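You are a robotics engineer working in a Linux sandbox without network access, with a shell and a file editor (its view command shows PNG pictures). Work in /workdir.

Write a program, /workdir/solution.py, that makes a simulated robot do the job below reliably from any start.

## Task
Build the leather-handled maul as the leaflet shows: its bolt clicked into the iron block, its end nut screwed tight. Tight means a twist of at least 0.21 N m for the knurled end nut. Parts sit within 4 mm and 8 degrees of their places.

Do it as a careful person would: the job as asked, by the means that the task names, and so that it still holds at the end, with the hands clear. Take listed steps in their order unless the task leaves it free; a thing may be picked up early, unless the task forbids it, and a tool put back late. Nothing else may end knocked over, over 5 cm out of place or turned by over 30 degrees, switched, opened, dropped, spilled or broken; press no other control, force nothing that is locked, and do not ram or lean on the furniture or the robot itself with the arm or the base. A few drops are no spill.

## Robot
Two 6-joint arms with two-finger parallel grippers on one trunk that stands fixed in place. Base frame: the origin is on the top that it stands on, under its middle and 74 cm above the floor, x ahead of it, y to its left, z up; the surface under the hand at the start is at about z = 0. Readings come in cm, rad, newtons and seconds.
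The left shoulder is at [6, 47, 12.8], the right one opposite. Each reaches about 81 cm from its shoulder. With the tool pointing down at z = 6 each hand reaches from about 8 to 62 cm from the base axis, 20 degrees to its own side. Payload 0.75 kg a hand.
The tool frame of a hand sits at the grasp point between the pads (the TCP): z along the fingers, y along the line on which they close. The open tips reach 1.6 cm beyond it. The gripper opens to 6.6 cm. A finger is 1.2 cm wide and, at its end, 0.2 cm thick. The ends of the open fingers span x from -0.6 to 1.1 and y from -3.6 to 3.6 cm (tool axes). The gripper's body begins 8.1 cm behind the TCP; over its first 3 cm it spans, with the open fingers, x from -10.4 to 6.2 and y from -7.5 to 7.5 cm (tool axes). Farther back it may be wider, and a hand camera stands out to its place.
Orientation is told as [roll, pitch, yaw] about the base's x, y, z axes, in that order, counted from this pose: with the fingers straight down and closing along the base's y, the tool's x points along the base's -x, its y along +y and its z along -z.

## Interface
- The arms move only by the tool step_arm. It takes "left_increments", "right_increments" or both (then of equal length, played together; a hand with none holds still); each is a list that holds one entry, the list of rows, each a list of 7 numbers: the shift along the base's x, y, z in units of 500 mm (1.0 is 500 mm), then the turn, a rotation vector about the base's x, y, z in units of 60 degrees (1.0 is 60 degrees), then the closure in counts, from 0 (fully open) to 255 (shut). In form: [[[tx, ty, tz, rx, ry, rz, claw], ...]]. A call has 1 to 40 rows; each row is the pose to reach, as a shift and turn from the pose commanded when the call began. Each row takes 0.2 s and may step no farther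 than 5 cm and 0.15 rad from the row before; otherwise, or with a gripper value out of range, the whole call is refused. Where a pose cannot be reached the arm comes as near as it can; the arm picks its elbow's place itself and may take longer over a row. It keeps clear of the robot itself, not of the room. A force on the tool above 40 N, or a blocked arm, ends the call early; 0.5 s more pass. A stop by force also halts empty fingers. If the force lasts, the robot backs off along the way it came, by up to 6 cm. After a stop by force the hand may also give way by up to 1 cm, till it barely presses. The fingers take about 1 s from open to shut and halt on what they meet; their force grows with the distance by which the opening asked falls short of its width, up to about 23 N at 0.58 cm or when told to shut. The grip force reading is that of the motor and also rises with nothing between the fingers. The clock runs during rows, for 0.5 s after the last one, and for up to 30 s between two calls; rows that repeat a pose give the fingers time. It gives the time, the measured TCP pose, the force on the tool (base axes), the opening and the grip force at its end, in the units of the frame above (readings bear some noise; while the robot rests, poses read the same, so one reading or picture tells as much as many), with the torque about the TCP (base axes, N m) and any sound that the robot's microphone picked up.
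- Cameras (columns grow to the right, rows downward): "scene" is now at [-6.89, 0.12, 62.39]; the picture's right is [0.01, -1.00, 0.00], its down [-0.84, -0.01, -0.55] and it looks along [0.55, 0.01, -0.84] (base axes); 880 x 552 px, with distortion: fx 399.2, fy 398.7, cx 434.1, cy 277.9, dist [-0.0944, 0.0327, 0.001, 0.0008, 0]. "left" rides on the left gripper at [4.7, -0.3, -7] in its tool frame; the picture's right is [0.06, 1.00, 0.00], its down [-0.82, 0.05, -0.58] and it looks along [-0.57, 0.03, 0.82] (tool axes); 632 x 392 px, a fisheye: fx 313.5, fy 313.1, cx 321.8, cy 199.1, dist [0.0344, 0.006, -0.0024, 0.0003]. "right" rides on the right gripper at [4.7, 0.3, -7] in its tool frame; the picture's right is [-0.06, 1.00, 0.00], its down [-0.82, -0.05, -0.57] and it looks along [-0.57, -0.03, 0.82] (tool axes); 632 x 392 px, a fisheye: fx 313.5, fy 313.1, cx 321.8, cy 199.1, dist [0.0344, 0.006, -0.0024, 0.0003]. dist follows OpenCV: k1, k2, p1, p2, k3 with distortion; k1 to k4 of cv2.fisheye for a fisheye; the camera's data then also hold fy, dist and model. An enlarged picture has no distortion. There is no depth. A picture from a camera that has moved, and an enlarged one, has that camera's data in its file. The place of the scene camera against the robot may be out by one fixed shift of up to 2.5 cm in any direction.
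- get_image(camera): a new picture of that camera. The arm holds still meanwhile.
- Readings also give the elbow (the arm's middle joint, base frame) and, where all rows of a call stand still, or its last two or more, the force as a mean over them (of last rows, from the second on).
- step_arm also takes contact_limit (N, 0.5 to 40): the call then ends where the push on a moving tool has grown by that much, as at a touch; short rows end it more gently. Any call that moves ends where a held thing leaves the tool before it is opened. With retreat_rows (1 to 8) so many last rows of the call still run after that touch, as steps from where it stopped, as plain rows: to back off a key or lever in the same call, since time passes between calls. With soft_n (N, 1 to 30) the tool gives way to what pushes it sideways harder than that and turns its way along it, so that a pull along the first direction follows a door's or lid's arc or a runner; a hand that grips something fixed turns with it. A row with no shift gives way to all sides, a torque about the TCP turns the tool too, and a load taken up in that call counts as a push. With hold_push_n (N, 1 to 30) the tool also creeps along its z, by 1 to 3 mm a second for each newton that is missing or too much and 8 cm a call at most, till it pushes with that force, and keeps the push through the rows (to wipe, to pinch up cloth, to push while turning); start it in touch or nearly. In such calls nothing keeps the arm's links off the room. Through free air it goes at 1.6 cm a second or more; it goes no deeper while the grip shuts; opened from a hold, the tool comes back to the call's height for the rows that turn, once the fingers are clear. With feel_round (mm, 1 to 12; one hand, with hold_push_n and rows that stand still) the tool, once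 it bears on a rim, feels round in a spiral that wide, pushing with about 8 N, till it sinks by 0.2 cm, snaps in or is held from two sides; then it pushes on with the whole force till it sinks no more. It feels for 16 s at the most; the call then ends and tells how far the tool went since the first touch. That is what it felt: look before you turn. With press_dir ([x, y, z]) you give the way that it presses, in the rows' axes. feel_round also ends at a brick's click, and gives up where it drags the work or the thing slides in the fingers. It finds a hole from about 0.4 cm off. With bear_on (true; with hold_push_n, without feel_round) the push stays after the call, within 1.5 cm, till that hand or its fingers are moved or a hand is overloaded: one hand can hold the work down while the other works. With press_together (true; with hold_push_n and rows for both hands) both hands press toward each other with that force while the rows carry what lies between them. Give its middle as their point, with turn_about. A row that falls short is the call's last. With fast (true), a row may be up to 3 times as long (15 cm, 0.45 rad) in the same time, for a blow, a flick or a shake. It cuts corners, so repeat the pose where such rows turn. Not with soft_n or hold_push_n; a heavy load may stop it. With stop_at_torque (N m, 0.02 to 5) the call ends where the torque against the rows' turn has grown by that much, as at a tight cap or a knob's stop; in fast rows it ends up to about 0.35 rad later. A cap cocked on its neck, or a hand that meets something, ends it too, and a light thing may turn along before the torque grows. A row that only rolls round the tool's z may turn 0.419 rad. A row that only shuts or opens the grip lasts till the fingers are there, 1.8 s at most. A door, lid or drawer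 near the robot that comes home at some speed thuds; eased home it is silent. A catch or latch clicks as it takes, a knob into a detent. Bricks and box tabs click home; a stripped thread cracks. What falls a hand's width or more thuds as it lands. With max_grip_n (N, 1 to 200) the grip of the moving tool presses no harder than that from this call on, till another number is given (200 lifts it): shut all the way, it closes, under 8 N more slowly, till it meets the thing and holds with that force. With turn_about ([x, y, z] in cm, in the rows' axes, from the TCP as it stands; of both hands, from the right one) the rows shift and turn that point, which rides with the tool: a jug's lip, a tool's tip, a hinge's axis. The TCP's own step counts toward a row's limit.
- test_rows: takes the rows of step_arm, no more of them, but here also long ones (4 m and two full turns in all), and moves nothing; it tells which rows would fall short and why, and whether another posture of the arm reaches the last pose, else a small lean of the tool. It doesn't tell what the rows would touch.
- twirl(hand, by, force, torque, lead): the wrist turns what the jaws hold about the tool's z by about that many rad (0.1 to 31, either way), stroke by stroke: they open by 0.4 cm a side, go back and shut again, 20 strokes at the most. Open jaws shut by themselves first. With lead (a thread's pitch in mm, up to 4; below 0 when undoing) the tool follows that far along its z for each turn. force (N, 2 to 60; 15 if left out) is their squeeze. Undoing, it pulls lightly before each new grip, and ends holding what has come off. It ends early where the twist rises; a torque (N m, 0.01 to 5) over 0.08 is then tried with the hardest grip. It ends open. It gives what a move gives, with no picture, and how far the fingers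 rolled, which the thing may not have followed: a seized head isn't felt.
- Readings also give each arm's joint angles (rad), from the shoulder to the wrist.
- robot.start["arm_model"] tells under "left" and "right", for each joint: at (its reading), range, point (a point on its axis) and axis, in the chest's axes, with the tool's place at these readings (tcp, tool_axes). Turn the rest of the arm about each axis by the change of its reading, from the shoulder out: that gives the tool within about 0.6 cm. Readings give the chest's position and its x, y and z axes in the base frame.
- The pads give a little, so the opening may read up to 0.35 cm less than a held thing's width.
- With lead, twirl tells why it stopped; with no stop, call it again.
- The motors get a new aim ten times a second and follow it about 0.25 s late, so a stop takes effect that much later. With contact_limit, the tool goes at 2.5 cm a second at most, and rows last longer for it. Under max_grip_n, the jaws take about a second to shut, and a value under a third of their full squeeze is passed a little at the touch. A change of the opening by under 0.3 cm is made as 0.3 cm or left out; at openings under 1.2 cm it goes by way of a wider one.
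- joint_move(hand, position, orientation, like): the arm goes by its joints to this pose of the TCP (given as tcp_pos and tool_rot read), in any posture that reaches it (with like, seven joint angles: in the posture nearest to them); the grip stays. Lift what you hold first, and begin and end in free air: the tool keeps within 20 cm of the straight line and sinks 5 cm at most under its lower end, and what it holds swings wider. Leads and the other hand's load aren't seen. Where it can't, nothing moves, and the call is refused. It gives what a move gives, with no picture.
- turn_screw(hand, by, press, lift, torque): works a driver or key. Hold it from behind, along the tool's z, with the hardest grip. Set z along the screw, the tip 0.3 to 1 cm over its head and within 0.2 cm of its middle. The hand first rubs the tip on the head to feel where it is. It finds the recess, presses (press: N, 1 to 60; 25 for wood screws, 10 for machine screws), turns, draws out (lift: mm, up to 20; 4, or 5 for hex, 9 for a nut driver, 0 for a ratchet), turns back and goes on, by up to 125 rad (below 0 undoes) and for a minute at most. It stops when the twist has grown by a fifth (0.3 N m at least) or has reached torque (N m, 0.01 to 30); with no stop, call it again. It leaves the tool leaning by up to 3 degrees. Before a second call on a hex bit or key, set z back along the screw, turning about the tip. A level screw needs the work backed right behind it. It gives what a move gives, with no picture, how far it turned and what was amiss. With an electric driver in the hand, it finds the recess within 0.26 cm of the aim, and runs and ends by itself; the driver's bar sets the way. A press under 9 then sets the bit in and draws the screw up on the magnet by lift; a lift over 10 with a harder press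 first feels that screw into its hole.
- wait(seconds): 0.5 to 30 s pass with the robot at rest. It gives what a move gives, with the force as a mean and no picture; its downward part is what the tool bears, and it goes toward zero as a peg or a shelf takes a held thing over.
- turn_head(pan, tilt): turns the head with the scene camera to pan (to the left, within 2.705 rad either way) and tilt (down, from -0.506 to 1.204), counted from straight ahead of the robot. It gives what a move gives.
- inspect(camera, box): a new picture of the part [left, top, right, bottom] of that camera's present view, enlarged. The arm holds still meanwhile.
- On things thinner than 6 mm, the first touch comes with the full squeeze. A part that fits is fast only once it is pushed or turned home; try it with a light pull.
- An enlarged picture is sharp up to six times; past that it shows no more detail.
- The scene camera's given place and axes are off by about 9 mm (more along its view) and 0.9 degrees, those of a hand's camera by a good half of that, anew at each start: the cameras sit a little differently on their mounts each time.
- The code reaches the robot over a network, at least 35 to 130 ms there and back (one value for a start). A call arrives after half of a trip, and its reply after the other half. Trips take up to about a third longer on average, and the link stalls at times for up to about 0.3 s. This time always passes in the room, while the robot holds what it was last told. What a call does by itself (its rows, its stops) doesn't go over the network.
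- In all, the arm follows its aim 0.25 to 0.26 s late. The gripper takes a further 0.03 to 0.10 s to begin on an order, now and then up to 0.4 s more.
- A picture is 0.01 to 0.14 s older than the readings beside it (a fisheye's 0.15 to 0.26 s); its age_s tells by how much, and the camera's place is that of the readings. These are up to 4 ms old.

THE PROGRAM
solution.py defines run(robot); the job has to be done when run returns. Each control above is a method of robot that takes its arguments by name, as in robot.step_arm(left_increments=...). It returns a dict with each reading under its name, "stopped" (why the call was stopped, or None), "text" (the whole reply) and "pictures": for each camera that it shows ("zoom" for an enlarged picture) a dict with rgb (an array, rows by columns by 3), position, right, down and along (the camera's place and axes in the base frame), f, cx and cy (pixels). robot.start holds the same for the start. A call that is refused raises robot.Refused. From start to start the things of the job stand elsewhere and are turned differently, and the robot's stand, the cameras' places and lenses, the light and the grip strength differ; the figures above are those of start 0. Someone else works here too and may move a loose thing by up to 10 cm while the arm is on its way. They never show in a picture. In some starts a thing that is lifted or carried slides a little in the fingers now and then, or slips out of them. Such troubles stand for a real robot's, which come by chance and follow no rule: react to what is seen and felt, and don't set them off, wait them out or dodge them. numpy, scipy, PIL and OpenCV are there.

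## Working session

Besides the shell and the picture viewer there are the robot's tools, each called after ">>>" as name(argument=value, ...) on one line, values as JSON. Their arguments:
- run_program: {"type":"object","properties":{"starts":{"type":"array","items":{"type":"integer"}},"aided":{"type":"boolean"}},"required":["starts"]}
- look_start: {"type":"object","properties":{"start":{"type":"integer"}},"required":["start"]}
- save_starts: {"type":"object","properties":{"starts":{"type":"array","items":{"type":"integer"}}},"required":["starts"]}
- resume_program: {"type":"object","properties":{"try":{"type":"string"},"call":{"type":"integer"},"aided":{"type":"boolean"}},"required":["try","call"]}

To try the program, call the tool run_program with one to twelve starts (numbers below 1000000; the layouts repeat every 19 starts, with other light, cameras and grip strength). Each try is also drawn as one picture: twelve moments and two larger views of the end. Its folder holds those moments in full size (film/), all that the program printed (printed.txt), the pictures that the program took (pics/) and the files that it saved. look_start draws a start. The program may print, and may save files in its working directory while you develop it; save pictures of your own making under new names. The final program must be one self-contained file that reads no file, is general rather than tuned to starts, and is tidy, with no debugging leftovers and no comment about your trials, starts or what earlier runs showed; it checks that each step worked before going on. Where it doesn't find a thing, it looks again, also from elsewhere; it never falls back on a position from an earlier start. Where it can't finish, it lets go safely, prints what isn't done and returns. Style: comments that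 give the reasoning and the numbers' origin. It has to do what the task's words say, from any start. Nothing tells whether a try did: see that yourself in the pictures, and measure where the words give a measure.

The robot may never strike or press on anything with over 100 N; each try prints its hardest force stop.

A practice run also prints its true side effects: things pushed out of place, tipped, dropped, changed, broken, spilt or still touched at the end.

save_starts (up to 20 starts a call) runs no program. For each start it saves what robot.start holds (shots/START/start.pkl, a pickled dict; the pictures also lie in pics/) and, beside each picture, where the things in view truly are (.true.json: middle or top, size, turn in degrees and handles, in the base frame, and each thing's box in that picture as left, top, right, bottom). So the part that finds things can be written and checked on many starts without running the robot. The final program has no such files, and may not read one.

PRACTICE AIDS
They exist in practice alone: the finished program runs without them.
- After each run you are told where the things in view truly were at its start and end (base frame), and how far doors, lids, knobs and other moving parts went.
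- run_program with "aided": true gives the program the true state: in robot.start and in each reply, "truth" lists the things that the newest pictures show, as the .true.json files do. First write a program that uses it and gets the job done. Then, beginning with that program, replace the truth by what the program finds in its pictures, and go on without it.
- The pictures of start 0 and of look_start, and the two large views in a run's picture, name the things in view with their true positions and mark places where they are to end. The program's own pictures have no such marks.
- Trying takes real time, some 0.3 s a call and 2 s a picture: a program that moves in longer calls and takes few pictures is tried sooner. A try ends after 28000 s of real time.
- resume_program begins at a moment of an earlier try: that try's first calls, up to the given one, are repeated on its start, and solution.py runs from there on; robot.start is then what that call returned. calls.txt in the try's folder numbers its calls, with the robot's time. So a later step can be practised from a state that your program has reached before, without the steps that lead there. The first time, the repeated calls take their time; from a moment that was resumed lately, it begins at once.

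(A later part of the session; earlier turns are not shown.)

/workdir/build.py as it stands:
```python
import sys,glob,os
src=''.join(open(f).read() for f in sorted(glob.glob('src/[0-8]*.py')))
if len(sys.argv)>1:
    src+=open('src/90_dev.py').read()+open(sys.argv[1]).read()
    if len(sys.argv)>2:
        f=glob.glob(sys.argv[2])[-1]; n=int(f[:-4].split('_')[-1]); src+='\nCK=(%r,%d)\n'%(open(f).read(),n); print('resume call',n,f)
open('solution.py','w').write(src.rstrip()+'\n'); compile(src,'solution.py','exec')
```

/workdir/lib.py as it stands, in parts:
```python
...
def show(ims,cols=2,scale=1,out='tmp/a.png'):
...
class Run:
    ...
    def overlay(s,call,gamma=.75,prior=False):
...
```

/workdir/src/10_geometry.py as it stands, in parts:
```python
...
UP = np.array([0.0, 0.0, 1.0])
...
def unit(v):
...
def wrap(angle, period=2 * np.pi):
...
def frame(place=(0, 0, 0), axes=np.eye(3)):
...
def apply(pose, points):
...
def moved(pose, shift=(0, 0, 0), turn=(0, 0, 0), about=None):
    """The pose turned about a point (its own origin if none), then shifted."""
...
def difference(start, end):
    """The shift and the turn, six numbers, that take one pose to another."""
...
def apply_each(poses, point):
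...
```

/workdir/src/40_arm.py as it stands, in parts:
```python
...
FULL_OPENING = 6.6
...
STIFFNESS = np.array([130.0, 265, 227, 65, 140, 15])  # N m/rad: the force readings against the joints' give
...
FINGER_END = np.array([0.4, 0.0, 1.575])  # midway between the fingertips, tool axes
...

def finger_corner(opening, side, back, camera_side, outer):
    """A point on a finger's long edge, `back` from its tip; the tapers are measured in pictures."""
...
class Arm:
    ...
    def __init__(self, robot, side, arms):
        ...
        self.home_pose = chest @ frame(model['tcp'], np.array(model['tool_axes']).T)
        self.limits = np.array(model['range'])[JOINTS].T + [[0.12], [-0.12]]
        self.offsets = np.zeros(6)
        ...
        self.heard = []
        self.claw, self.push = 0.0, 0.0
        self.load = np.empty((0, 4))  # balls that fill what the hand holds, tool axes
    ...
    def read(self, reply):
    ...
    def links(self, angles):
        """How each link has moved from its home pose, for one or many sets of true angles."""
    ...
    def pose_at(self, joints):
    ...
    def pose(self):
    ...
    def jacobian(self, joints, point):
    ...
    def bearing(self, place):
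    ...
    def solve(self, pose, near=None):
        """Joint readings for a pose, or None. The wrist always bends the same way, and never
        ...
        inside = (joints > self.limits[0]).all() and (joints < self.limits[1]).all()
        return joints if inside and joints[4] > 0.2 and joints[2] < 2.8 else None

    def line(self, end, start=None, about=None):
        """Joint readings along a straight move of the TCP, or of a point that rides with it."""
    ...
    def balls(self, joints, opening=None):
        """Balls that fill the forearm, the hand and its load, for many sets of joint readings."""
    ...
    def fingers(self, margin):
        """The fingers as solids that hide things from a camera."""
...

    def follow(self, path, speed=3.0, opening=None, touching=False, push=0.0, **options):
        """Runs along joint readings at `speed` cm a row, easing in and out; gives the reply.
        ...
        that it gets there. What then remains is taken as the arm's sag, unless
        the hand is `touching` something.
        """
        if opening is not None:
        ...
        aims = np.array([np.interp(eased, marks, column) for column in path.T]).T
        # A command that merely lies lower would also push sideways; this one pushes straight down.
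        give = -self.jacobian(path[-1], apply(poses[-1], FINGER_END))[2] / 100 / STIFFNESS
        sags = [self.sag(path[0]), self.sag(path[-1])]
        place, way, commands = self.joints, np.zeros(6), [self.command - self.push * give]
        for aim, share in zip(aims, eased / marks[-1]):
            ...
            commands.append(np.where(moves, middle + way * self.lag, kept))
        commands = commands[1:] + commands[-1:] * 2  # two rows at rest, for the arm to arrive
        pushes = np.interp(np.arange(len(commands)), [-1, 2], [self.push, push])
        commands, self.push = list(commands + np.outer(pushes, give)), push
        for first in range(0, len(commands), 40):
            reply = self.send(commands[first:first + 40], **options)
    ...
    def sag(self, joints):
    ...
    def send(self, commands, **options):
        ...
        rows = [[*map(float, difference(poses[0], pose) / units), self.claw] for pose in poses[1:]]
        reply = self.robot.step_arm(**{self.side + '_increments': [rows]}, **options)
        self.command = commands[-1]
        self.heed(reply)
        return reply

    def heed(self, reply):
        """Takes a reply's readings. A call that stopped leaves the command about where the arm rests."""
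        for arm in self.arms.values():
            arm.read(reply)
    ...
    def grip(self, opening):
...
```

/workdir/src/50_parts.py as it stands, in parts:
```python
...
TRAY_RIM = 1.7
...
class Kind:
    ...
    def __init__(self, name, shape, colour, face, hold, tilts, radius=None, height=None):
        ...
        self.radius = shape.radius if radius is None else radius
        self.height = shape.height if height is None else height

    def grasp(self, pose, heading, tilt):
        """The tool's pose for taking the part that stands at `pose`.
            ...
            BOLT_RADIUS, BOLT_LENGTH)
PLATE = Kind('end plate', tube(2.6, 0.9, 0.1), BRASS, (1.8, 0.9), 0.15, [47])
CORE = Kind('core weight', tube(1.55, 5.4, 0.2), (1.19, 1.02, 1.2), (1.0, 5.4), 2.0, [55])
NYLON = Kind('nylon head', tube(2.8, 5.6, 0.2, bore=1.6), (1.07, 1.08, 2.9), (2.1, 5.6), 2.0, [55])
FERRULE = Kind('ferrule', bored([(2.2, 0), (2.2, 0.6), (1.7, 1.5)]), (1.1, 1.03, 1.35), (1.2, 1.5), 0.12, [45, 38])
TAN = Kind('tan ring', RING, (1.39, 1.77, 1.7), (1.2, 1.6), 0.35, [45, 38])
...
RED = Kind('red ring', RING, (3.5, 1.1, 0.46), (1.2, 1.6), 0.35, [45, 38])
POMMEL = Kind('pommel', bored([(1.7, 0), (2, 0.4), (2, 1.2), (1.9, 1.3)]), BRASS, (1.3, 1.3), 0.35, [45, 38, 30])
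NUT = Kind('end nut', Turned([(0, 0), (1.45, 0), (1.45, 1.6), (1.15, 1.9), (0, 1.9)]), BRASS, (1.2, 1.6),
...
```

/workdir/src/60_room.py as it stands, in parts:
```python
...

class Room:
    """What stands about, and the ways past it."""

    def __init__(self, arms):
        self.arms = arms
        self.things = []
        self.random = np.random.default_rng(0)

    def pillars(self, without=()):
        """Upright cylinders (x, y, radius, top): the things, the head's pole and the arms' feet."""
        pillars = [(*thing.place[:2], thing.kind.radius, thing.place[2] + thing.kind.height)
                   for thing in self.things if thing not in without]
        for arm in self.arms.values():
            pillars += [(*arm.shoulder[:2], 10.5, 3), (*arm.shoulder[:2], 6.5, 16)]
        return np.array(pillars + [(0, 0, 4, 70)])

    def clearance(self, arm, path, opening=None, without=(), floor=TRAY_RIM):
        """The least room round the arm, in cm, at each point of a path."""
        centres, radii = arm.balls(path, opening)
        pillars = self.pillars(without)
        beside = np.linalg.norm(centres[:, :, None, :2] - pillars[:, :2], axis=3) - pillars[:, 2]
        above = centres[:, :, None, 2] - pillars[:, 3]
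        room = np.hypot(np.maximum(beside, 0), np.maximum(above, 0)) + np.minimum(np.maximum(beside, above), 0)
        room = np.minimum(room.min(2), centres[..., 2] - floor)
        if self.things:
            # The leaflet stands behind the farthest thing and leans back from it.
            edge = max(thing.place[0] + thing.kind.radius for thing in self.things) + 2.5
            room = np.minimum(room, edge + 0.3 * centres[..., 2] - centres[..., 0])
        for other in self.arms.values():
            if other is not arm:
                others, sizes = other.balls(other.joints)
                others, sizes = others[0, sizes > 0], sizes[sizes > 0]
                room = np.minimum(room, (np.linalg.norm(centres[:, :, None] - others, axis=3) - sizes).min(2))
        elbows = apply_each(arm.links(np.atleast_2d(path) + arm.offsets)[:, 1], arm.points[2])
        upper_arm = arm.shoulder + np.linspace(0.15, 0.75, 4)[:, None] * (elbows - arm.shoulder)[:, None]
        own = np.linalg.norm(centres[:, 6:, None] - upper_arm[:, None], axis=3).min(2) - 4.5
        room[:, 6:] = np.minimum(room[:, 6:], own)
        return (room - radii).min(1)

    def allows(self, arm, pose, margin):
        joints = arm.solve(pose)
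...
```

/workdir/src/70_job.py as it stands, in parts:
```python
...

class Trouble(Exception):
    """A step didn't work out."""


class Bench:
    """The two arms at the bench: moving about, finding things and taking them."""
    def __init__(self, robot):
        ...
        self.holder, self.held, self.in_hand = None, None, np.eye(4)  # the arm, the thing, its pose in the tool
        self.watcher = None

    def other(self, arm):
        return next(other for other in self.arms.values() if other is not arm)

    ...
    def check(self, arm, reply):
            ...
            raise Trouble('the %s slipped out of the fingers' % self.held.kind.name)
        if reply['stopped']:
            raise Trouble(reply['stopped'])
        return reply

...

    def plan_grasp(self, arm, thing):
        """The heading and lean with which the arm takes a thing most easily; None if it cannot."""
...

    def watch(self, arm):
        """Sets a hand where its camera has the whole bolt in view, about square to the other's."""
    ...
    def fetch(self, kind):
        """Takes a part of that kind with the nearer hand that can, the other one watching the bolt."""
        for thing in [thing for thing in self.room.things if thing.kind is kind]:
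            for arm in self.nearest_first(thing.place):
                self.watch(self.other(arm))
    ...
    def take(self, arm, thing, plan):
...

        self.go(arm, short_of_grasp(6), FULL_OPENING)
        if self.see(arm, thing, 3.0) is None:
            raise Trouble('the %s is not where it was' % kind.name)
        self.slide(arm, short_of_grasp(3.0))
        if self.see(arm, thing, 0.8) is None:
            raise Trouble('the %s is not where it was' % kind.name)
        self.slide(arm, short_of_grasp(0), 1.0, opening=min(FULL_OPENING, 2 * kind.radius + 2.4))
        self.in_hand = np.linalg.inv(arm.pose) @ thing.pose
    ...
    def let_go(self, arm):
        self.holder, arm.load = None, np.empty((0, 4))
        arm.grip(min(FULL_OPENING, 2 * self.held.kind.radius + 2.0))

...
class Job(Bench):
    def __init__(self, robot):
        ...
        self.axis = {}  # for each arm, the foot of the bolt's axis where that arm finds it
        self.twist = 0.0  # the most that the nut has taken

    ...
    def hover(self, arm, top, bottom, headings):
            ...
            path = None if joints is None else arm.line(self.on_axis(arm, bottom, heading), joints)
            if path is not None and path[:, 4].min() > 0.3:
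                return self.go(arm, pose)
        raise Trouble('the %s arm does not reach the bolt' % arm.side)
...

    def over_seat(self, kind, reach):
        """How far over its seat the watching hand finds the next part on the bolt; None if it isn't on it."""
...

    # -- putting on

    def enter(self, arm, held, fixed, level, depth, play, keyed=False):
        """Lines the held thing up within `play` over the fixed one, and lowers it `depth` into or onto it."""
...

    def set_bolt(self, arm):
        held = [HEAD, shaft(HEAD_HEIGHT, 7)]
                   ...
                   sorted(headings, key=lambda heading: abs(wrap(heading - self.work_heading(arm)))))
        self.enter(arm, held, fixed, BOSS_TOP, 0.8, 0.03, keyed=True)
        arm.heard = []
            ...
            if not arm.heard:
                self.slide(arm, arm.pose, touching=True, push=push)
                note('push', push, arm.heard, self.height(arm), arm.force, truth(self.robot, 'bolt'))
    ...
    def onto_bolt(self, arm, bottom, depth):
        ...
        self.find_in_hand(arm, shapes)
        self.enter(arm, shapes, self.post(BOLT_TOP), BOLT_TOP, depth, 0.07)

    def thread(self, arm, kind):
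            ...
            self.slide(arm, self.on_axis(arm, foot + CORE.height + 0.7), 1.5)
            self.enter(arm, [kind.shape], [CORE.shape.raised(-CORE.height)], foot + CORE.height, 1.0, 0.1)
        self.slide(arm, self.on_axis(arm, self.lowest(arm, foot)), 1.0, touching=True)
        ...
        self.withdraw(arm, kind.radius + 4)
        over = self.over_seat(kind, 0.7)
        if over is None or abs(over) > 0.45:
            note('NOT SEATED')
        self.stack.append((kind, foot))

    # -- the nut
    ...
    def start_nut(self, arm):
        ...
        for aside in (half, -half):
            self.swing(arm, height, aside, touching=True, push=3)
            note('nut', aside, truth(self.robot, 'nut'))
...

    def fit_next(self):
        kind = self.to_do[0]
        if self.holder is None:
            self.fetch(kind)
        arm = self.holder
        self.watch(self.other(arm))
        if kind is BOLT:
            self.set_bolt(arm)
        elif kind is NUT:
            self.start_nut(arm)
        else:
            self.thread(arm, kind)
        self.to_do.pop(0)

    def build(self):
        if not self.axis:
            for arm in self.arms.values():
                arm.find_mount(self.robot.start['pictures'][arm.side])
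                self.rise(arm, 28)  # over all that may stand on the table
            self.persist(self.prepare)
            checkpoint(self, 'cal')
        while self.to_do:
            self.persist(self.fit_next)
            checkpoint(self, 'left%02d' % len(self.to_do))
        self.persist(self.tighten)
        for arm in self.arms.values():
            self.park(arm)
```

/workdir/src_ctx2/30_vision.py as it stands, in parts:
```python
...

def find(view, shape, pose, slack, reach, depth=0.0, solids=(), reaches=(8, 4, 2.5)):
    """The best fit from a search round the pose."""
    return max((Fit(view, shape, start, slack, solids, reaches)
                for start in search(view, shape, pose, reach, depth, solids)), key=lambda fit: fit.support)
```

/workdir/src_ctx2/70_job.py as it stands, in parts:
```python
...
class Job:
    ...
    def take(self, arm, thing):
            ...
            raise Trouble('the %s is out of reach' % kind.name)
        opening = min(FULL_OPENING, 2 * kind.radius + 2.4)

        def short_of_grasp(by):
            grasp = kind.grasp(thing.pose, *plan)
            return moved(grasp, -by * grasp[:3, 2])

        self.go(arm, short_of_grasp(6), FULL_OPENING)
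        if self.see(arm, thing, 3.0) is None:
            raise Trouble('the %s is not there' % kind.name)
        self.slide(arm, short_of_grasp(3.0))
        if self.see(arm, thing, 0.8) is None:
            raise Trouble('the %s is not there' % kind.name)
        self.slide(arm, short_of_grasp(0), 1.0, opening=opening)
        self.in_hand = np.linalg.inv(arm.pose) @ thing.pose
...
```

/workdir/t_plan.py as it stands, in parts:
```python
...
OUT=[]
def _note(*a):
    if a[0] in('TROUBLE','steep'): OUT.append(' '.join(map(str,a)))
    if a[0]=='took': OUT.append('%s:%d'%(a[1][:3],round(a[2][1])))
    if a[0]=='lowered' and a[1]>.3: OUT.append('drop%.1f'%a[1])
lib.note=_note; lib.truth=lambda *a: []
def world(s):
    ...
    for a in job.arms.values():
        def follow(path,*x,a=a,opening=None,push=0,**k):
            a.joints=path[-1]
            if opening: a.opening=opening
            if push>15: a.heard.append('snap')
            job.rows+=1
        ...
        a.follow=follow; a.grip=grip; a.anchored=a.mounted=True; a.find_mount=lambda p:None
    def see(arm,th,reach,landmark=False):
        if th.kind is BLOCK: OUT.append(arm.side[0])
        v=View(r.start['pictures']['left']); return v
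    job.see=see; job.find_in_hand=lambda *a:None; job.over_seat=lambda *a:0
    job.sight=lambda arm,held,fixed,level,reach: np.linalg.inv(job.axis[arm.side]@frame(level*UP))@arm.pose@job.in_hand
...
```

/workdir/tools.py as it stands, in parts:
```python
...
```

```bash
cd /workdir && python3 - <<'EOF'
from lib import *
r=Run('020_start24'); r2=Run('020_start22')
show([r.overlay(318,prior=True),r2.overlay(58),r2.overlay(61),r2.overlay(60)],4,.55)
EOF
for s in 22 25 26 27; do echo == $s; awk -F'[][]' '$2>40 && $2<90' runs/020_start$s/notes.txt | grep -E "sight|BLOCK|push 8|in hand" | sed 's/hand \[[^]]*\]//; s/post.*//; s/ \+/ /g' | cut -c1-130 | head -14; done; grep -h socket runs/020_start2[2567]/notes.txt | awk '{printf "%s/%s ", $3,$4} NR%10==0{print ""}'
```

```text
== 22
[43] in hand 0.78 4 [-0.01 -0.02 0.15] [0.06 0.26 0.5 ]
[47] sight [0.84 0.93 0.78 0.82] rel [-0.1 0.45 1.93] lean [-2.8 -2.5] yaw 2.0 
[50] sight [0.83 0.89 0.71 0.78] rel [-0. 0.23 0.53] lean [ 0.5 -0.2] yaw -0.3 
[53] sight [0.81 0.89 0.7 0.77] rel [0.04 0.05 0.43] lean [-0.3 -0.1] yaw 0.3 
[56] sight [0.81 0.89 0.71 0.77] rel [-0.03 -0.01 0.45] lean [-0.1 -0.4] yaw 0.3 
[59] sight [0.72 0.86 0.69 0.74] rel [-0.07 -0. -0.05] lean [-1. 0.] yaw 0.0 
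[59] BLOCKED
[62] sight [0.81 0.86 0.68 0.74] rel [-0.06 -0.01 -0.04] lean [-2.5 -0.9] yaw -0.2 
[62] BLOCKED
[65] sight [0.75 0.83 0.51 0.74] rel [-0.09 -0.01 -0.05] lean [-1.7 -1.1] yaw 1.2 
[65] BLOCKED
[68] sight [0.8 0.87 0.74 0.77] rel [-0. 0.15 0.23] lean [-1.4 -1. ] yaw 0.1 
[71] sight [0.8 0.87 0.69 0.78] rel [0.02 0.15 0.56] lean [-0.3 0.1] yaw -0.6 
[74] sight [0.82 0.88 0.68 0.78] rel [-0.03 0.05 0.6 ] lean [ 0.4 -0.3] yaw 0.3 
== 25
[43] sight [0.86 0.91 0.8 0.8 ] rel [-0.2 -0.03 1.86] lean [ 0.3 -0.6] yaw -0.0 
[46] sight [0.86 0.83 0.78 0.76] rel [-0.03 0.02 0.46] lean [ 0.1 -0.2] yaw -0.0 
[49] sight [0.79 0.82 0.7 0.73] rel [-0.06 -0.01 -0.05] lean [-0.6 0.9] yaw -0.0 
[49] BLOCKED
[52] sight [0.79 0.81 0.73 0.72] rel [-0.06 -0. -0.05] lean [-0.7 0.9] yaw -0.1 
[52] BLOCKED
[55] sight [0.81 0.8 0.69 0.74] rel [-0.05 0.01 -0.05] lean [-1.2 0.9] yaw 0.2 
[55] BLOCKED
[58] sight [0.66 0.81 0.75 0.75] rel [ 0.03 -0.05 -0.15] lean [-1.7 0.8] yaw 0.0 
[61] sight [0.85 0.83 0.8 0.76] rel [-0.12 -0.02 0.24] lean [0.1 0.1] yaw 0.1 
[64] sight [0.86 0.82 0.82 0.77] rel [ 0. -0.09 0.29] lean [0.1 0.1] yaw 0.0 
[67] sight [0.86 0.82 0.79 0.77] rel [ 0.1 -0.01 0.37] lean [-0.1 0.3] yaw 0.0 
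[70] sight [0.87 0.84 0.73 0.78] rel [-0.14 -0.03 0.65] lean [ 0.3 -0.2] yaw 0.1 
[73] sight [0.86 0.86 0.76 0.77] rel [0.15 0.14 0.55] lean [-0.1 -0.1] yaw -0.1 
== 26
[43] sight [0.84 0.92 0.79 0.79] rel [-0.04 -0.06 1.83] lean [0. 0.6] yaw -0.8 
[46] sight [0.81 0.9 0.79 0.74] rel [0.01 0.03 0.64] lean [0.1 0.4] yaw -0.2 
[49] sight [0.76 0.87 0.76 0.73] rel [ 0.02 -0.12 0. ] lean [-0.3 -0.4] yaw 0.0 
[49] BLOCKED
[52] sight [0.71 0.86 0.73 0.75] rel [ 0.06 -0.08 -0.04] lean [-1.1 -0.8] yaw -0.8 
[52] BLOCKED
[55] sight [0.74 0.87 0.72 0.75] rel [ 0.05 -0.07 -0.04] lean [-1. -0.6] yaw -0.4 
[55] BLOCKED
[58] sight [0.79 0.88 0.71 0.74] rel [0.06 0.06 0.03] lean [-0.9 -1.1] yaw -1.0 
[61] sight [0.82 0.88 0.8 0.74] rel [-0.07 -0.07 0.37] lean [-0. -0.1] yaw 0.1 
[64] sight [0.82 0.88 0.79 0.75] rel [0.09 0.01 0.33] lean [ 0. -0.2] yaw 0.2 
[67] sight [0.82 0.87 0.82 0.74] rel [0.05 0.08 0.26] lean [ 0.2 -0.2] yaw 0.2 
[70] sight [0.83 0.89 0.8 0.74] rel [0.01 0.13 0.37] lean [ 0. -0.1] yaw 0.2 
[73] sight [0.82 0.89 0.8 0.74] rel [0. 0.05 0.51] lean [-0. -0.3] yaw -0.4 
== 27
[45] in hand 0.74 4 [-0.01 -0.05 0.1 ] [ 0.31 0.83 59.55]
[48] sight [0.83 0.9 0.78 0.78] rel [ 0.1 -0.08 1.57] lean [ 0.1 -0. ] yaw 0.3 
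[51] sight [0.83 0.87 0.68 0.74] rel [0.04 0.04 0.33] lean [ 0.2 -0.3] yaw 0.4 
[54] sight [0.82 0.87 0.69 0.74] rel [0.03 0.04 0.34] lean [-0.1 0. ] yaw -0.0 
[57] sight [0.84 0.87 0.7 0.72] rel [-0.03 0.11 0.31] lean [-0. -0.2] yaw -0.3 
[60] sight [0.81 0.87 0.66 0.75] rel [0.14 0. 0.38] lean [-0.2 -0.1] yaw 0.2 
[63] sight [0.84 0.87 0.68 0.74] rel [-0.09 0.12 0.41] lean [ 0. -0.4] yaw -0.3 
[66] sight [0.82 0.88 0.66 0.75] rel [-0.02 -0.07 0.64] lean [0.3 0.2] yaw 0.2 
[69] sight [0.83 0.86 0.71 0.72] rel [-0.05 -0.06 0.02] lean [-1.5 -2.3] yaw -3.6 
[69] BLOCKED
[72] sight [0.83 0.84 0.68 0.73] rel [-0.02 -0.06 -0.01] lean [-1.6 -2. ] yaw -4.1 
[72] BLOCKED
[75] sight [0.57 0.87 0.57 0.68] rel [ 0.01 0.03 -0.72] lean [ 0.1 -1. ] yaw -0.4 
[77] push 8 [] 2.39 [-0.4 1.9 11.4] [([28.2, 0.8, 12.5], -139.0, 0, 2.3)]
0.96/-13.6 0.92/-12.28 0.98/-11.63 0.97/-11.87 0.92/-12.27 0.97/-12.09 0.82/-11.24 0.97/-12.41 0.97/-11.21 0.94/-23.42 
0.96/-23.42 0.91/-22.8 0.97/-24.64 0.96/-23.97 0.97/-25.93 0.97/-24.91 0.88/-24.74 0.99/-24.91 0.98/-23.9 0.93/4.23 
0.82/5.24 0.97/6.26 0.98/6.0 0.97/5.72 0.96/6.02 0.98/5.73 0.91/5.18 0.95/5.2 0.99/5.32 0.94/15.88 
0.95/12.26 0.91/11.33 0.91/9.0 0.95/11.02 0.96/14.5 0.97/12.36 0.89/11.92 0.97/11.55 0.97/10.99 Traceback (most recent call last):
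  File "<stdin>", line 3, in <module>
  File "/workdir/lib.py", line 32, in overlay
    v=s.view(call); img=(255*(v.rgb/255.)**gamma).astype(np.uint8)
  File "/workdir/lib.py", line 30, in view
    f=s.finds(call); return View(loadpic(s.files[call]),f[0]['cam'] if f else None)
                                         ~~~~~~~^^^^^^
KeyError: 60
```

View /workdir/tmp/a.png

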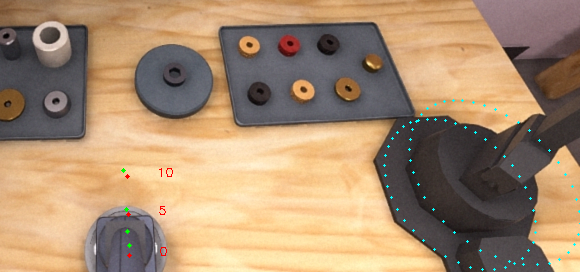

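```bash
cd /workdir && python3 - <<'EOF'
from lib import *
r=Run('020_start24')
show([r.overlay(318,prior=True)]+[r.overlay(c,prior=True) for c in sorted(r.files) if 326<c<333][:2],3,.6)
EOF
```

```text
(no output)
```

View /workdir/tmp/a.png

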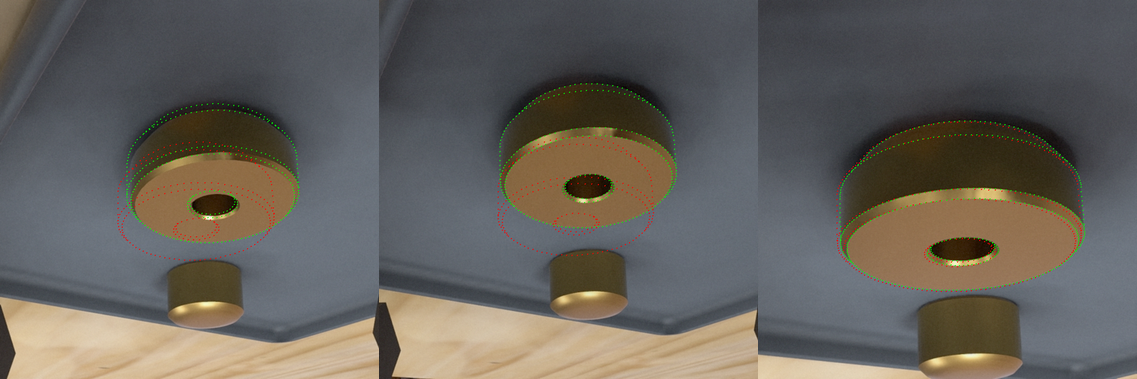

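```bash
cd /workdir && python3 - <<'EOF'
p='src/60_room.py'; s=open(p).read()
i=s.index('class Room:')
s=s[:i]+'''class Room:
    """What stands about, and the ways past it."""

    def __init__(self, arms):
        self.arms = arms
        self.things = []
        self.random = np.random.default_rng(0)

    def gaps(self, arm, path, opening=None, without=(), floor=TRAY_RIM):
        """The room (cm) between the arm and each obstacle, at each point of a path.

        The last column is the robot's own body, from which it keeps away by
        itself: it would stop short. Its sizes are those that test_rows shows.
        """
        path = np.atleast_2d(path)
        centres, radii = arm.balls(path, opening)
        gaps = [centres[..., 2] - floor, to_pillar(centres, (0, 0), 5.5, 3)]  # the table and the trunk's foot
        for thing in self.things:
            if thing not in without:
                gaps.append(to_pillar(centres, thing.place[:2], thing.kind.radius, thing.place[2] + thing.kind.height))
        if self.things:
            # The leaflet stands behind the farthest thing and leans back from it.
            edge = max(thing.place[0] + thing.kind.radius for thing in self.things) + 2.5
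            gaps.append(edge + 0.3 * centres[..., 2] - centres[..., 0])
        for other in self.arms.values():
            if other is not arm:
                others, sizes = other.balls(other.joints)
                others, sizes = others[0, sizes > 0], sizes[sizes > 0]
                gaps.append((np.linalg.norm(centres[:, :, None] - others, axis=3) - sizes).min(2))
        as_read = arm.balls(path - arm.offsets, opening)[0]
        elbows = apply_each(arm.links(path)[:, 1], arm.points[2])[:, None]
        own = np.min([to_pillar(as_read, arm.shoulder[:2], 11.2, 7.9), to_pillar(as_read, arm.shoulder[:2] - (14.5, 0), 7.1, 7.9),
                      to_line(as_read, arm.shoulder, 0.25 * arm.shoulder + 0.75 * elbows) - 4.8], axis=0)
        own[:, :6] = np.inf  # the forearm's balls
        gaps.append(np.minimum(own, to_line(as_read, np.array([5.7, 0, 0]), np.array([-14.7, 0, 50])) - 0.6))
        return (np.array(gaps) - radii).min(2).T

    def allows(self, arm, pose, margin):
        joints = arm.solve(pose)
        return joints is not None and self.gaps(arm, joints).min() > margin

    def route(self, arm, goal):
        """A path of joint readings to `goal` that keeps 3 cm from each obstacle, or failing that less.
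        Near its ends it may be as close to one as they are."""
        start = arm.joints
        ends = self.gaps(arm, [start, goal])

        def through(*stops):
            return np.vstack([start] + [np.linspace(a, b, int(np.abs(b - a).max() / 0.04) + 2)[1:]
                                        for a, b in zip(stops, stops[1:])])

        def margin_of(path):
            gone = np.cumsum(np.r_[0, np.linalg.norm(np.diff(arm.pose_at(path)[:, :3, 3], axis=0), axis=1)])[:, None]
            gaps = self.gaps(arm, path)
            excused = gaps > np.minimum(ends[0] + 0.15 * gone, ends[1] + 0.15 * (gone[-1] - gone)) - 0.3
            gaps[:, -1] *= 1.5
            return np.where(excused, np.inf, gaps).min()

        def raised(joints, by):
            higher = arm.solve(moved(arm.pose_at(joints), by * UP), joints)
            return joints if higher is None or np.abs(higher - joints).max() > 2 else higher

        heights = arm.pose_at(np.array([start, goal]))[:, 2, 3]
        plans = [(start, goal)] + [(start, raised(start, max(0, top - heights[0])),
                                    raised(goal, max(0, top - heights[1])), goal) for top in (12, 18, 24, 30, 35)]
        for size in np.linspace(0.15, 0.7, 80):  # failing those, by way of a posture picked at random
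            _, up, down, _ = plans[self.random.integers(1, 6)]
            via = np.clip((up + down) / 2 + self.random.normal(0, size, 6), *arm.limits)
            via[4] = max(via[4], 0.3)
            plans.append((start, up, via, down, goal))
        best, widest = None, 0.7
        for plan in plans:
            path = through(*plan)
            margin = margin_of(path)
            if margin > widest + 0.2:
                best, widest = path, margin
            if widest > 2.8:
                break
        return best


'''
s=s.replace('''class Room:
    """What''','''def to_pillar(points, middle, radius, top):
    """The distance of points from an upright cylinder; below zero inside it."""
    beside, above = np.linalg.norm(points[..., :2] - middle, axis=-1) - radius, points[..., 2] - top
    return np.hypot(np.maximum(beside, 0), np.maximum(above, 0)) + np.minimum(np.maximum(beside, above), 0)


def to_line(points, start, end):
    share = np.clip(((points - start) * (end - start)).sum(-1) / ((end - start) ** 2).sum(-1), 0, 1)
    return np.linalg.norm(points - start - share[..., None] * (end - start), axis=-1)


class Room:
    """What''')
open(p,'w').write(s)

p='src/30_vision.py'; s=open(p).read()
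i=s.index('def find(')
s=s[:i]+'''def find(view, shape, pose, slack, reach, depth=0.0, solids=(), reaches=(8, 4, 2.5)):
    """The best fit from a search round the pose. After a wide search it may lie on the wrong one of
    two close edges, so a weak fit is followed by a fine search."""
    fits = [Fit(view, shape, start, slack, solids, reaches) for start in search(view, shape, pose, reach, depth, solids)]
    best = max(fits, key=lambda fit: fit.support)
    if 0.25 < best.support < 0.6 and reach > 0.5:
        fits += [Fit(view, shape, start, slack, solids, reaches[1:])
                 for start in search(view, shape, best.pose, 0.35, min(depth, 1.0), solids)]
    return max(fits, key=lambda fit: fit.support)


'''
open(p,'w').write(s)

p='src/40_arm.py'; s=open(p).read()
s=s.replace("joints[2] < 2.8 else","joints[2] < 2.95 else")
s=s.replace("self.claw, self.push = 0.0, 0.0","self.claw = 0.0\n        self.strain = np.zeros(6)  # how far the command lies beyond the joints so as to push")
s=s.replace("touching=False, push=0.0, **options","touching=False, push=(0, 0, 0), **options")
s=s.replace("""        the hand is `touching` something.
""","""        the hand is `touching` something. `push` is a force for the fingertips to end with.
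""")
s=s.replace("""        # A command that merely lies lower would also push sideways; this one pushes straight down.
        give = -self.jacobian(path[-1], apply(poses[-1], FINGER_END))[2] / 100 / STIFFNESS
""","""        # A command that merely lies lower would also push sideways; this one pushes just as asked.
        strain = push @ self.jacobian(path[-1], apply(poses[-1], FINGER_END))[:3] / 100 / STIFFNESS
""")
s=s.replace("[self.command - self.push * give]","[self.command - self.strain]")
s=s.replace("""        commands = commands[1:] + commands[-1:] * 2  # two rows at rest, for the arm to arrive
        pushes = np.interp(np.arange(len(commands)), [-1, 2], [self.push, push])
        commands, self.push = list(commands + np.outer(pushes, give)), push
""","""        # Two rows at rest let the arm arrive; a sideways push builds up slowly, over five more.
        slow = 5 * bool(np.any(push[:2]))
        commands = commands[1:] + commands[-1:] * (2 + slow)
        shares = np.interp(np.arange(len(commands)), [-1, 2 + slow], [0, 1])[:, None]
        commands, self.strain = list(commands + shares * strain + (1 - shares) * self.strain), strain
""")
s=s.replace("""        reply = self.robot.step_arm(**{self.side + '_increments': [rows]}, **options)
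        self.command = commands[-1]
""","""        try:
            reply = self.robot.step_arm(**{self.side + '_increments': [rows]}, **options)
        except self.robot.Refused as refusal:
            self.lose_command()
            raise Trouble(str(refusal))
        self.command = commands[-1]
""")
s=s.replace("""        \"\"\"Takes a reply's readings. A call that stopped leaves the command about where the arm rests.\"\"\"
""","")
s=s.replace("""        if reply['stopped']:
            self.command, self.anchored, self.push = self.joints - self.bias - self.sag(self.joints), False, 0.0
""","""        if not reply['stopped'] and 'out of reach' in reply['text']:
            reply['stopped'] = 'the %s arm fell short' % self.side
        if reply['stopped']:
            self.lose_command()

    def lose_command(self):
        \"\"\"A call that stopped or fell short leaves the command about where the arm rests.\"\"\"
        self.command, self.anchored, self.strain = self.joints - self.bias - self.sag(self.joints), False, np.zeros(6)
""")
s=s.replace('''def finger_corner(opening''','''class Trouble(Exception):
    """A step didn't work out."""


def finger_corner(opening''',1)
open(p,'w').write(s)

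p='src/70_job.py'; s=open(p).read()
s=s.replace('''class Trouble(Exception):
    """A step didn't work out."""


''','')
i=s.index('    def plan_grasp('); j=s.index('    def watch(')
s=s[:i]+'''    def grasp_cost(self, arm, thing, heading, tilt):
        """How awkward a grasp is, with the way in and out; infinite if it cannot be made."""
        grasp = thing.kind.grasp(thing.pose, heading, tilt)
        joints = arm.solve(grasp)
        paths = [None] if joints is None else [arm.line(moved(grasp, shift), joints) for shift in (-6 * grasp[:3, 2], 7 * UP)]
        if any(path is None for path in paths):
            return np.inf
        path = np.vstack(paths)
        gaps = self.room.gaps(arm, path, min(FULL_OPENING, 2 * thing.kind.radius + 2.4), [thing], floor=-10).min(0)
        room, own = gaps[:-1].min(), gaps[-1] - thing.shyness
        if room < 0.4 or own < 0.8:
            return np.inf
        slack = np.minimum(path - arm.limits[0], arm.limits[1] - path).min()
        return (2 * max(0, 2 - room) + 1.5 * max(0, 3 - own) + 5 * max(0, 0.6 - path[:, 4].min()) + 8 * max(0, 0.2 - slack)
                + 0.5 * abs(wrap(heading - self.work_heading(arm))) + 0.3 * np.abs(path[:, 3]).max())

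    def plan_grasp(self, arm, thing):
        """The heading and lean with which the arm takes a thing most easily; None if it cannot."""
        cost, *plan = min((rank + self.grasp_cost(arm, thing, heading, tilt), heading, tilt)
                          for rank, tilt in enumerate(thing.kind.tilts)
                          for heading in arm.bearing(thing.place) + np.radians(np.arange(-170, 171, 10)))
        note('plan', arm.side, thing.kind.name, cost, np.degrees(wrap(plan[0] - arm.bearing(thing.place))), np.degrees(plan[1]))
        return plan if cost < np.inf else None

'''+s[j:]
s=s.replace('''        self.go(arm, short_of_grasp(6), FULL_OPENING)
        if self.see(arm, thing, 3.0) is None:
            raise Trouble('the %s is not where it was' % kind.name)
        self.slide(arm, short_of_grasp(3.0))
''','''        opening = min(FULL_OPENING, 2 * kind.radius + 2.4)
        for _ in range(3):  # the plan was made for where the head saw the thing
            cost = self.grasp_cost(arm, thing, *plan)
            self.go(arm, short_of_grasp(6), opening)
            if self.see(arm, thing, 3.0) is None:
                raise Trouble('the %s is not where it was' % kind.name)
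            if self.grasp_cost(arm, thing, *plan) < cost + 1.5:
                break
            plan = self.plan_grasp(arm, thing)
            if plan is None:
                raise Trouble('the %s stands out of reach' % kind.name)
        self.slide(arm, short_of_grasp(3.0))
''')
s=s.replace("self.slide(arm, short_of_grasp(0), 1.0, opening=min(FULL_OPENING, 2 * kind.radius + 2.4))","self.slide(arm, short_of_grasp(0), 1.0)")
s=s.replace("gaps[-1] - thing.shyness","gaps[-1] - self.shyness")
s=s.replace("""        self.watcher = None

    def other""","""        self.watcher = None
        self.shyness = 0.0  # cm more to keep from the robot's body, after an arm has fallen short

    def other""")
s=s.replace("""        if reply['stopped']:
            raise Trouble(reply['stopped'])""","""        if reply['stopped']:
            self.shyness += 0.4 * ('fell short' in reply['stopped'])
            raise Trouble(reply['stopped'])""")
s=s.replace("touching=True, push=push)","touching=True, push=-push * UP)").replace("touching=True, push=3)","touching=True, push=-3 * UP)")
i=s.index('    def enter('); j=s.index('    def set_bolt(')
s=s[:i]+'''    def enter(self, arm, held, fixed, level, depth, play, nudges, keyed=False):
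        """Lines the held thing up within `play` over the fixed one, and lowers it `depth` into or onto it.

        The arm stops about 1 mm off its aim. So a thing that lands on the rim
        is slid toward the middle, with each of the forces `nudges` in turn.
        """
        for _ in range(5):
            reach, unseen = 0.8, 0
            for look in range(7):
                relative = self.sight(arm, held, fixed, level, reach)
                if relative is None:
                    reach, unseen = reach + 0.6, unseen + 1
                    if unseen == 3:
                        raise Trouble('the %s and its place are not both to be seen' % self.held.kind.name)
                    self.find_in_hand(arm, held)
                elif relative[2, 3] < 1.0 and np.hypot(*relative[:2, 3]) < play * (1 + look / 4):
                    break
                else:
                    reach = 0.3
                # It also stops up to 3 mm higher or lower than it should.
                self.slide(arm, self.on_axis(arm, level + (1.5 if relative is None else 0.5), keyed=keyed), 0.5)
            inward = np.zeros(3)
            for nudge in (0, *nudges):
                self.slide(arm, self.on_axis(arm, level - max(depth, 0.6), keyed=keyed), 0.25, touching=True, push=nudge * inward)
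                relative = self.sight(arm, held, fixed, level, 0.4)
                if self.height(arm) < level - depth / 2 and (relative is None or np.hypot(*relative[:2, 3]) < 0.2):
                    return
                note('BLOCKED')
                if relative is None or np.hypot(*relative[:2, 3]) > 0.4:
                    break
                inward = -unit(self.axis[arm.side][:3, :3] @ relative[:3, 3] * (1, 1, 0))
            self.slide(arm, moved(arm.pose, (level + 0.8 - self.height(arm)) * UP), 0.5)
        raise Trouble('the %s does not go on' % self.held.kind.name)

'''+s[j:]
s=s.replace("BOSS_TOP, 0.8, 0.03, keyed=True)","BOSS_TOP, 0.8, 0.07, (2, 3, 4, 4), keyed=True)")
s=s.replace("BOLT_TOP, depth, 0.07)","BOLT_TOP, depth, 0.07, (0, 0.7, 1))  # 3 N up there tip the block")
s=s.replace("foot + CORE.height, 1.0, 0.1)","foot + CORE.height, 1.0, 0.1, (0, 1, 2))")
s=s.replace('''            if path is not None and path[:, 4].min() > 0.3:
''','''            if path is not None and path[:, 4].min() > 0.3 and self.room.gaps(arm, path)[:, -1].min() > 2.5:
''')
open(p,'w').write(s)
p='t_plan.py'; s=open(p).read()
s=s.replace("push=0,**k","push=(0,0,0),**k").replace("if push>15","if push[2]<-15")
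s=s.replace("    if a[0]=='lowered'","    if a[0]=='plan' and a[3]>3: OUT.append('(%s c%.1f h%d)'%(a[1][0],a[3],a[4]))\n    if a[0]=='lowered'")
s=s.replace("    if a[0]=='took': OUT.append('%s:%d'%(a[1][:3],round(a[2][1])))","    if a[0]=='took': OUT.append('%s:%d'%(a[1][:3],round(a[2][1])) if round(a[2][1])<45 else a[1][:3])").replace("    if th.kind is BLOCK: OUT.append(arm.side[0])\n","").replace("def see(arm,th,reach,landmark=False):\n            v","def see(arm,th,reach,landmark=False):\n        v")
open(p,'w').write(s)
EOF
grep -n "clearance" src/*.py; (for s in "0 1 2 3 4 5 6 7 8 9" "10 11 12 13 14 15 16 17 18"; do python3 t_plan.py $s & done; wait) 2>&1 | cut -c1-230
```

```text
0 bol end drop5.9 cor nyl end fer tan bla red bla tan pom end steep right 24.000000000000004 steep right 16.0 7s
10 bol end drop5.9 cor nyl end fer tan bla red bla tan pom end steep left 20.0 steep left 12.000000000000002 8s
1 bol end drop5.9 cor nyl end fer tan bla red bla tan (r c6.1 h-140) pom:38 end steep right 4.0 steep right 4.0 8s
11 bol end drop5.9 cor nyl end fer tan bla red bla tan (r c7.8 h-150) pom:30 end steep right 0.0 steep right 0.0 7s
2 bol end drop5.9 cor nyl end fer tan bla red bla tan (r c7.6 h-150) pom:30 end steep left 20.0 steep left 16.0 7s
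12 bol end drop5.9 cor nyl end fer tan bla red bla tan pom end steep right 0.0 steep right 0.0 7s
Trouble: no end plate stands within reach.
Trouble: no end plate stands within reach.
Trouble: no end plate stands within reach.
Trouble: no end plate stands within reach.
Trouble: no end plate stands within reach.
Trouble: no end plate stands within reach.
3 bol (l cinf h-170) (r cinf h-170) end drop5.9 cor nyl (l cinf h-170) (r cinf h-170) TROUBLE no end plate stands within reach (l cinf h-170) (r cinf h-170) TROUBLE no end plate stands within reach (l cinf h-170) (r cinf h-170) TR
13 bol end drop5.9 cor nyl end fer tan bla red bla tan pom end steep right 0.0 steep right 0.0 8s
4 bol end drop5.9 cor nyl end fer tan bla red bla tan pom end steep right 0.0 steep right 0.0 8s
14 bol end drop5.9 cor nyl end fer tan bla red bla tan pom end steep right 0.0 steep right 0.0 8s
5 bol end drop5.9 cor nyl end fer tan bla red bla tan pom end steep right 0.0 steep right 0.0 8s
15 bol end drop5.9 cor nyl end fer tan bla red bla tan pom end steep right 0.0 steep right 0.0 7s
6 bol end drop5.9 cor nyl end fer tan bla red bla tan (r c3.6 h-140) pom end steep right 0.0 steep right 0.0 8s
16 bol end drop5.9 cor nyl end fer tan bla red bla tan (r c3.8 h-140) pom end steep right 0.0 steep right 0.0 8s
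17 bol end drop5.9 cor nyl end fer tan bla red bla tan (r c6.0 h-140) pom:38 end steep left 0.0 steep left 0.0 7s
7 bol end drop5.9 cor nyl end fer tan bla red bla tan pom end steep right 0.0 steep right 0.0 8s
8 bol end drop5.9 cor nyl end fer tan bla red bla tan pom end steep left 4.0 steep left 4.0 6s
18 bol end drop5.9 cor nyl end fer tan bla red bla tan pom end steep right 8.0 steep right 4.0 7s
9 bol end drop5.9 cor nyl end fer tan bla red bla tan pom end steep left 0.0 steep left 0.0 9s
```

```bash
cd /workdir && cat > tmp/d3.py <<'EOF'
import sys; sys.path.insert(0,'/workdir')
from t_plan import *
for s in range(19):
    job=world(s); job.survey()
    for th in list(job.room.things):
        arm=job.nearest_first(th.place)[0]; r=np.linalg.norm((th.place-arm.shoulder)[:2])
        if r>18: continue
        out=[]
        for tilt in (45,38,30,22,14,6):
            best=(-9,0)
            for h in range(-170,171,10):
                g=th.kind.grasp(th.pose,arm.bearing(th.place)+np.radians(h),np.radians(tilt)); q=arm.solve(g)
                if q is None: continue
                P=[arm.line(moved(g,sh),q) for sh in (-6*g[:3,2],7*UP)]
                if any(p is None for p in P): continue
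                best=max(best,(job.room.gaps(arm,np.vstack(P),min(6.6,2*th.kind.radius+2.4),[th],-10)[:,-1].min(),h))
            out.append('%d:%.1f@%d'%(tilt,*best))
        print(s,th.kind.name,th.place[:2],'r %.1f'%r,*out)
EOF
python3 tmp/d3.py
```

```text
1 pommel [ 10.1 -32.5] r 15.1 45:0.8@130 38:1.1@140 30:1.5@150 22:1.1@-150 14:1.1@-160 6:0.5@20
2 pommel [ 13.3 -34.3] r 14.7 45:0.3@130 38:0.7@-140 30:1.0@-150 22:0.7@-150 14:0.7@160 6:0.5@0
3 end plate [15.8 35.5] r 15.1 45:0.7@130 38:1.0@140 30:1.4@150 22:1.0@150 14:1.1@160 6:0.7@-20
6 pommel [ 21.3 -41. ] r 16.5 45:2.5@140 38:2.5@140 30:2.8@150 22:2.4@150 14:2.4@160 6:1.3@-30
8 end nut [ 20.8 -37. ] r 17.9 45:4.2@140 38:4.2@140 30:4.5@-150 22:3.8@-150 14:3.7@-160 6:2.2@-160
11 pommel [ 12.6 -34.1] r 14.5 45:0.2@130 38:0.5@140 30:0.9@150 22:0.5@-150 14:0.5@-160 6:0.5@20
12 pommel [ 20.6 -36.6] r 17.9 45:4.0@140 38:3.9@140 30:4.3@-150 22:3.7@-150 14:3.7@-160 6:2.3@-160
14 pommel [ 20.4 -36.6] r 17.8 45:3.8@140 38:3.7@140 30:4.1@-150 22:3.6@-150 14:3.6@160 6:2.1@-160
16 pommel [ 15.6 -34. ] r 16.2 45:2.2@-140 38:2.2@-140 30:2.5@-150 22:2.1@-150 14:2.1@160 6:0.8@-30
17 pommel [  1.5 -32.6] r 15.1 45:0.8@130 38:1.1@-140 30:1.5@-150 22:1.1@-150 14:1.1@-160 6:0.5@-20
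17 end nut [ 20.2 -37.5] r 17.1 45:3.5@140 38:3.4@140 30:3.7@-150 22:3.1@-150 14:3.0@-160 6:1.7@-30
```

```bash
cd /workdir && python3 - <<'EOF'
p='src/40_arm.py'; s=open(p).read()
s=s.replace("+ [[0.12], [-0.12]]","+ [[0.04], [-0.04]]")
open(p,'w').write(s)
p='src/50_parts.py'; s=open(p).read()
s=s.replace("0.15, [47])","0.15, [47, 38, 30])").replace("[45, 38])","[45, 38, 30])")
s=s.replace("""        self.height = shape.height if height is None else height
""","""        self.height = shape.height if height is None else height
        self.opening = min(FULL_OPENING, 2 * self.radius + 1.8)  # of the fingers that go round it
""")
open(p,'w').write(s)
p='src/70_job.py'; s=open(p).read()
s=s.replace("min(FULL_OPENING, 2 * thing.kind.radius + 2.4), [thing]","thing.kind.opening, [thing]")
s=s.replace("        opening = min(FULL_OPENING, 2 * kind.radius + 2.4)\n","").replace("self.go(arm, short_of_grasp(6), opening)","self.go(arm, short_of_grasp(6), FULL_OPENING)")
s=s.replace("self.slide(arm, short_of_grasp(0), 1.0)","self.slide(arm, short_of_grasp(0), 1.0, opening=kind.opening)")
s=s.replace("arm.grip(min(FULL_OPENING, 2 * self.held.kind.radius + 2.0))","arm.grip(self.held.kind.opening)")
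s=s.replace("8 * max(0, 0.2 - slack)","4 * max(0, 0.2 - slack)").replace("1.5 * max(0, 3 - own)","2.5 * max(0, 2.8 - own)")
s=s.replace("np.radians(np.arange(-170, 171, 10)))","np.radians(np.r_[-160:-120:4, -120:120:15, 120:161:4]))")
s=s.replace("""        for thing in [thing for thing in self.room.things if thing.kind is kind]:
""","""        things = [thing for thing in self.room.things if thing.kind is kind]
        # Of two alike, first the one that is less cramped by an arm's foot.
        for thing in sorted(things, key=lambda thing: -min(26, *(np.linalg.norm(thing.place - arm.shoulder) for arm in self.arms.values()))):
""")
open(p,'w').write(s)
EOF
sed -i 's/a\[3\]>3: OUT/a[3]>2.5: OUT/' t_plan.py;  (for s in "0 1 2 3 6 8" "10 11 13 16 17"; do python3 t_plan.py $s & done; wait) 2>&1 | cut -c1-230
```

```text
0 bol end drop5.9 cor nyl end fer tan bla red bla tan pom end steep right 24.000000000000004 steep right 16.0 13s
10 bol end drop5.9 cor nyl end fer tan bla red bla tan pom end steep left 20.0 steep left 12.000000000000002 13s
1 bol end drop5.9 cor nyl end fer tan bla red bla tan (r c4.2 h-152) pom end steep right 4.0 steep right 4.0 13s
11 bol end drop5.9 cor nyl end fer tan bla red bla tan (r c5.7 h-152) pom end steep right 0.0 steep right 0.0 13s
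2 bol end drop5.9 cor nyl end fer tan bla red bla tan (r c5.4 h-152) pom end steep left 20.0 steep left 16.0 12s
13 bol end drop5.9 cor nyl end fer tan bla red bla tan pom end steep right 0.0 steep right 0.0 12s
3 bol end:38 drop7.7 cor nyl (l c4.8 h152) end fer tan bla red bla tan pom end steep left 0.0 steep left 0.0 13s
16 bol end drop5.9 cor nyl end fer tan bla red bla tan pom end steep right 0.0 steep right 0.0 13s
6 bol end drop5.9 cor nyl end fer tan bla red bla tan pom end steep right 0.0 steep right 0.0 12s
17 bol end drop5.9 cor nyl end fer tan bla red bla tan (r c4.0 h-152) pom end steep left 0.0 steep left 0.0 11s
8 bol end drop5.9 cor nyl end fer tan bla red bla tan pom end steep left 4.0 steep left 4.0 11s
```

```bash
cd /workdir && python3 - <<'EOF'
p='src/70_job.py'; s=open(p).read()
s=s.replace("min((rank + self.grasp_cost","min((2 * rank + self.grasp_cost")
s=s.replace("""        over = self.over_seat(kind, 0.7)
        if over is None or abs(over) > 0.45:
            note('NOT SEATED')
        self.stack.append((kind, foot))
""","")
i=s.index('    def over_seat('); j=s.index('    # -- putting on')
s=s[:i]+'''    def seated(self, kind):
        """Whether the watching hand finds the next part in its place on the bolt."""
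        foot, camera = self.seat(kind), self.watcher
        pose = frame(apply(self.axis[camera.side], foot * UP))
        view = camera.look([pose[:3, 3] - UP, pose[:3, 3] + (kind.height + 1) * UP], kind.radius + 0.7)
        fit = find(view, kind.shape, pose, [0.3, 0.3, 0.7, 0.01, 0.01, 1e-3], 0.7, 0.5,
                   self.other(camera).fingers(0.3), (8, 4, 2.5))
        note('seat', kind.name, fit.support, difference(pose, fit.pose)[:3], truth(self.robot, kind.name.split()[0 if kind.shape is RING else -1] + (' l' if kind.shape is RING else ''), self.block.place))
        return fit.support > 0.4 and abs(fit.pose[2, 3] - foot) < 0.6

'''+s[j:]
i=s.index('    def fit_next('); j=s.index('    def build(')
s=s[:i]+'''    def fit_next(self):
        kind = self.to_do[0]
        # A part that left the fingers on the bolt may have slid down to its place.
        if self.holder is None and self.threading:
            self.watch(self.other(self.threading))
        if self.holder is not None or not self.threading or not self.seated(kind):
            self.threading = None
            if self.holder is None:
                self.fetch(kind)
            arm = self.holder
            self.watch(self.other(arm))
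            if kind is BOLT:
                self.set_bolt(arm)
            elif kind is NUT:
                self.start_nut(arm)
            else:
                self.threading = arm
                self.thread(arm, kind)
                if not self.seated(kind):
                    raise Trouble('the %s is not in its place' % kind.name)
        if self.threading:
            self.stack.append((kind, self.seat(kind)))
        self.threading = None
        self.to_do.pop(0)

'''+s[j:]
s=s.replace("""        self.twist = 0.0  # the most""","""        self.threading = None  # the arm that has brought the next part to the bolt
        self.twist = 0.0  # the most""")
open(p,'w').write(s)
EOF
sed -i 's/job.over_seat=lambda \*a:0/job.seated=lambda *a:True/' t_plan.py; python3 t_plan.py 3 && python3 build.py xa.py
```

```text
3 bol end drop5.9 cor nyl (l c4.8 h152) end fer tan bla red bla tan pom end steep left 0.0 steep left 0.0 13s
```

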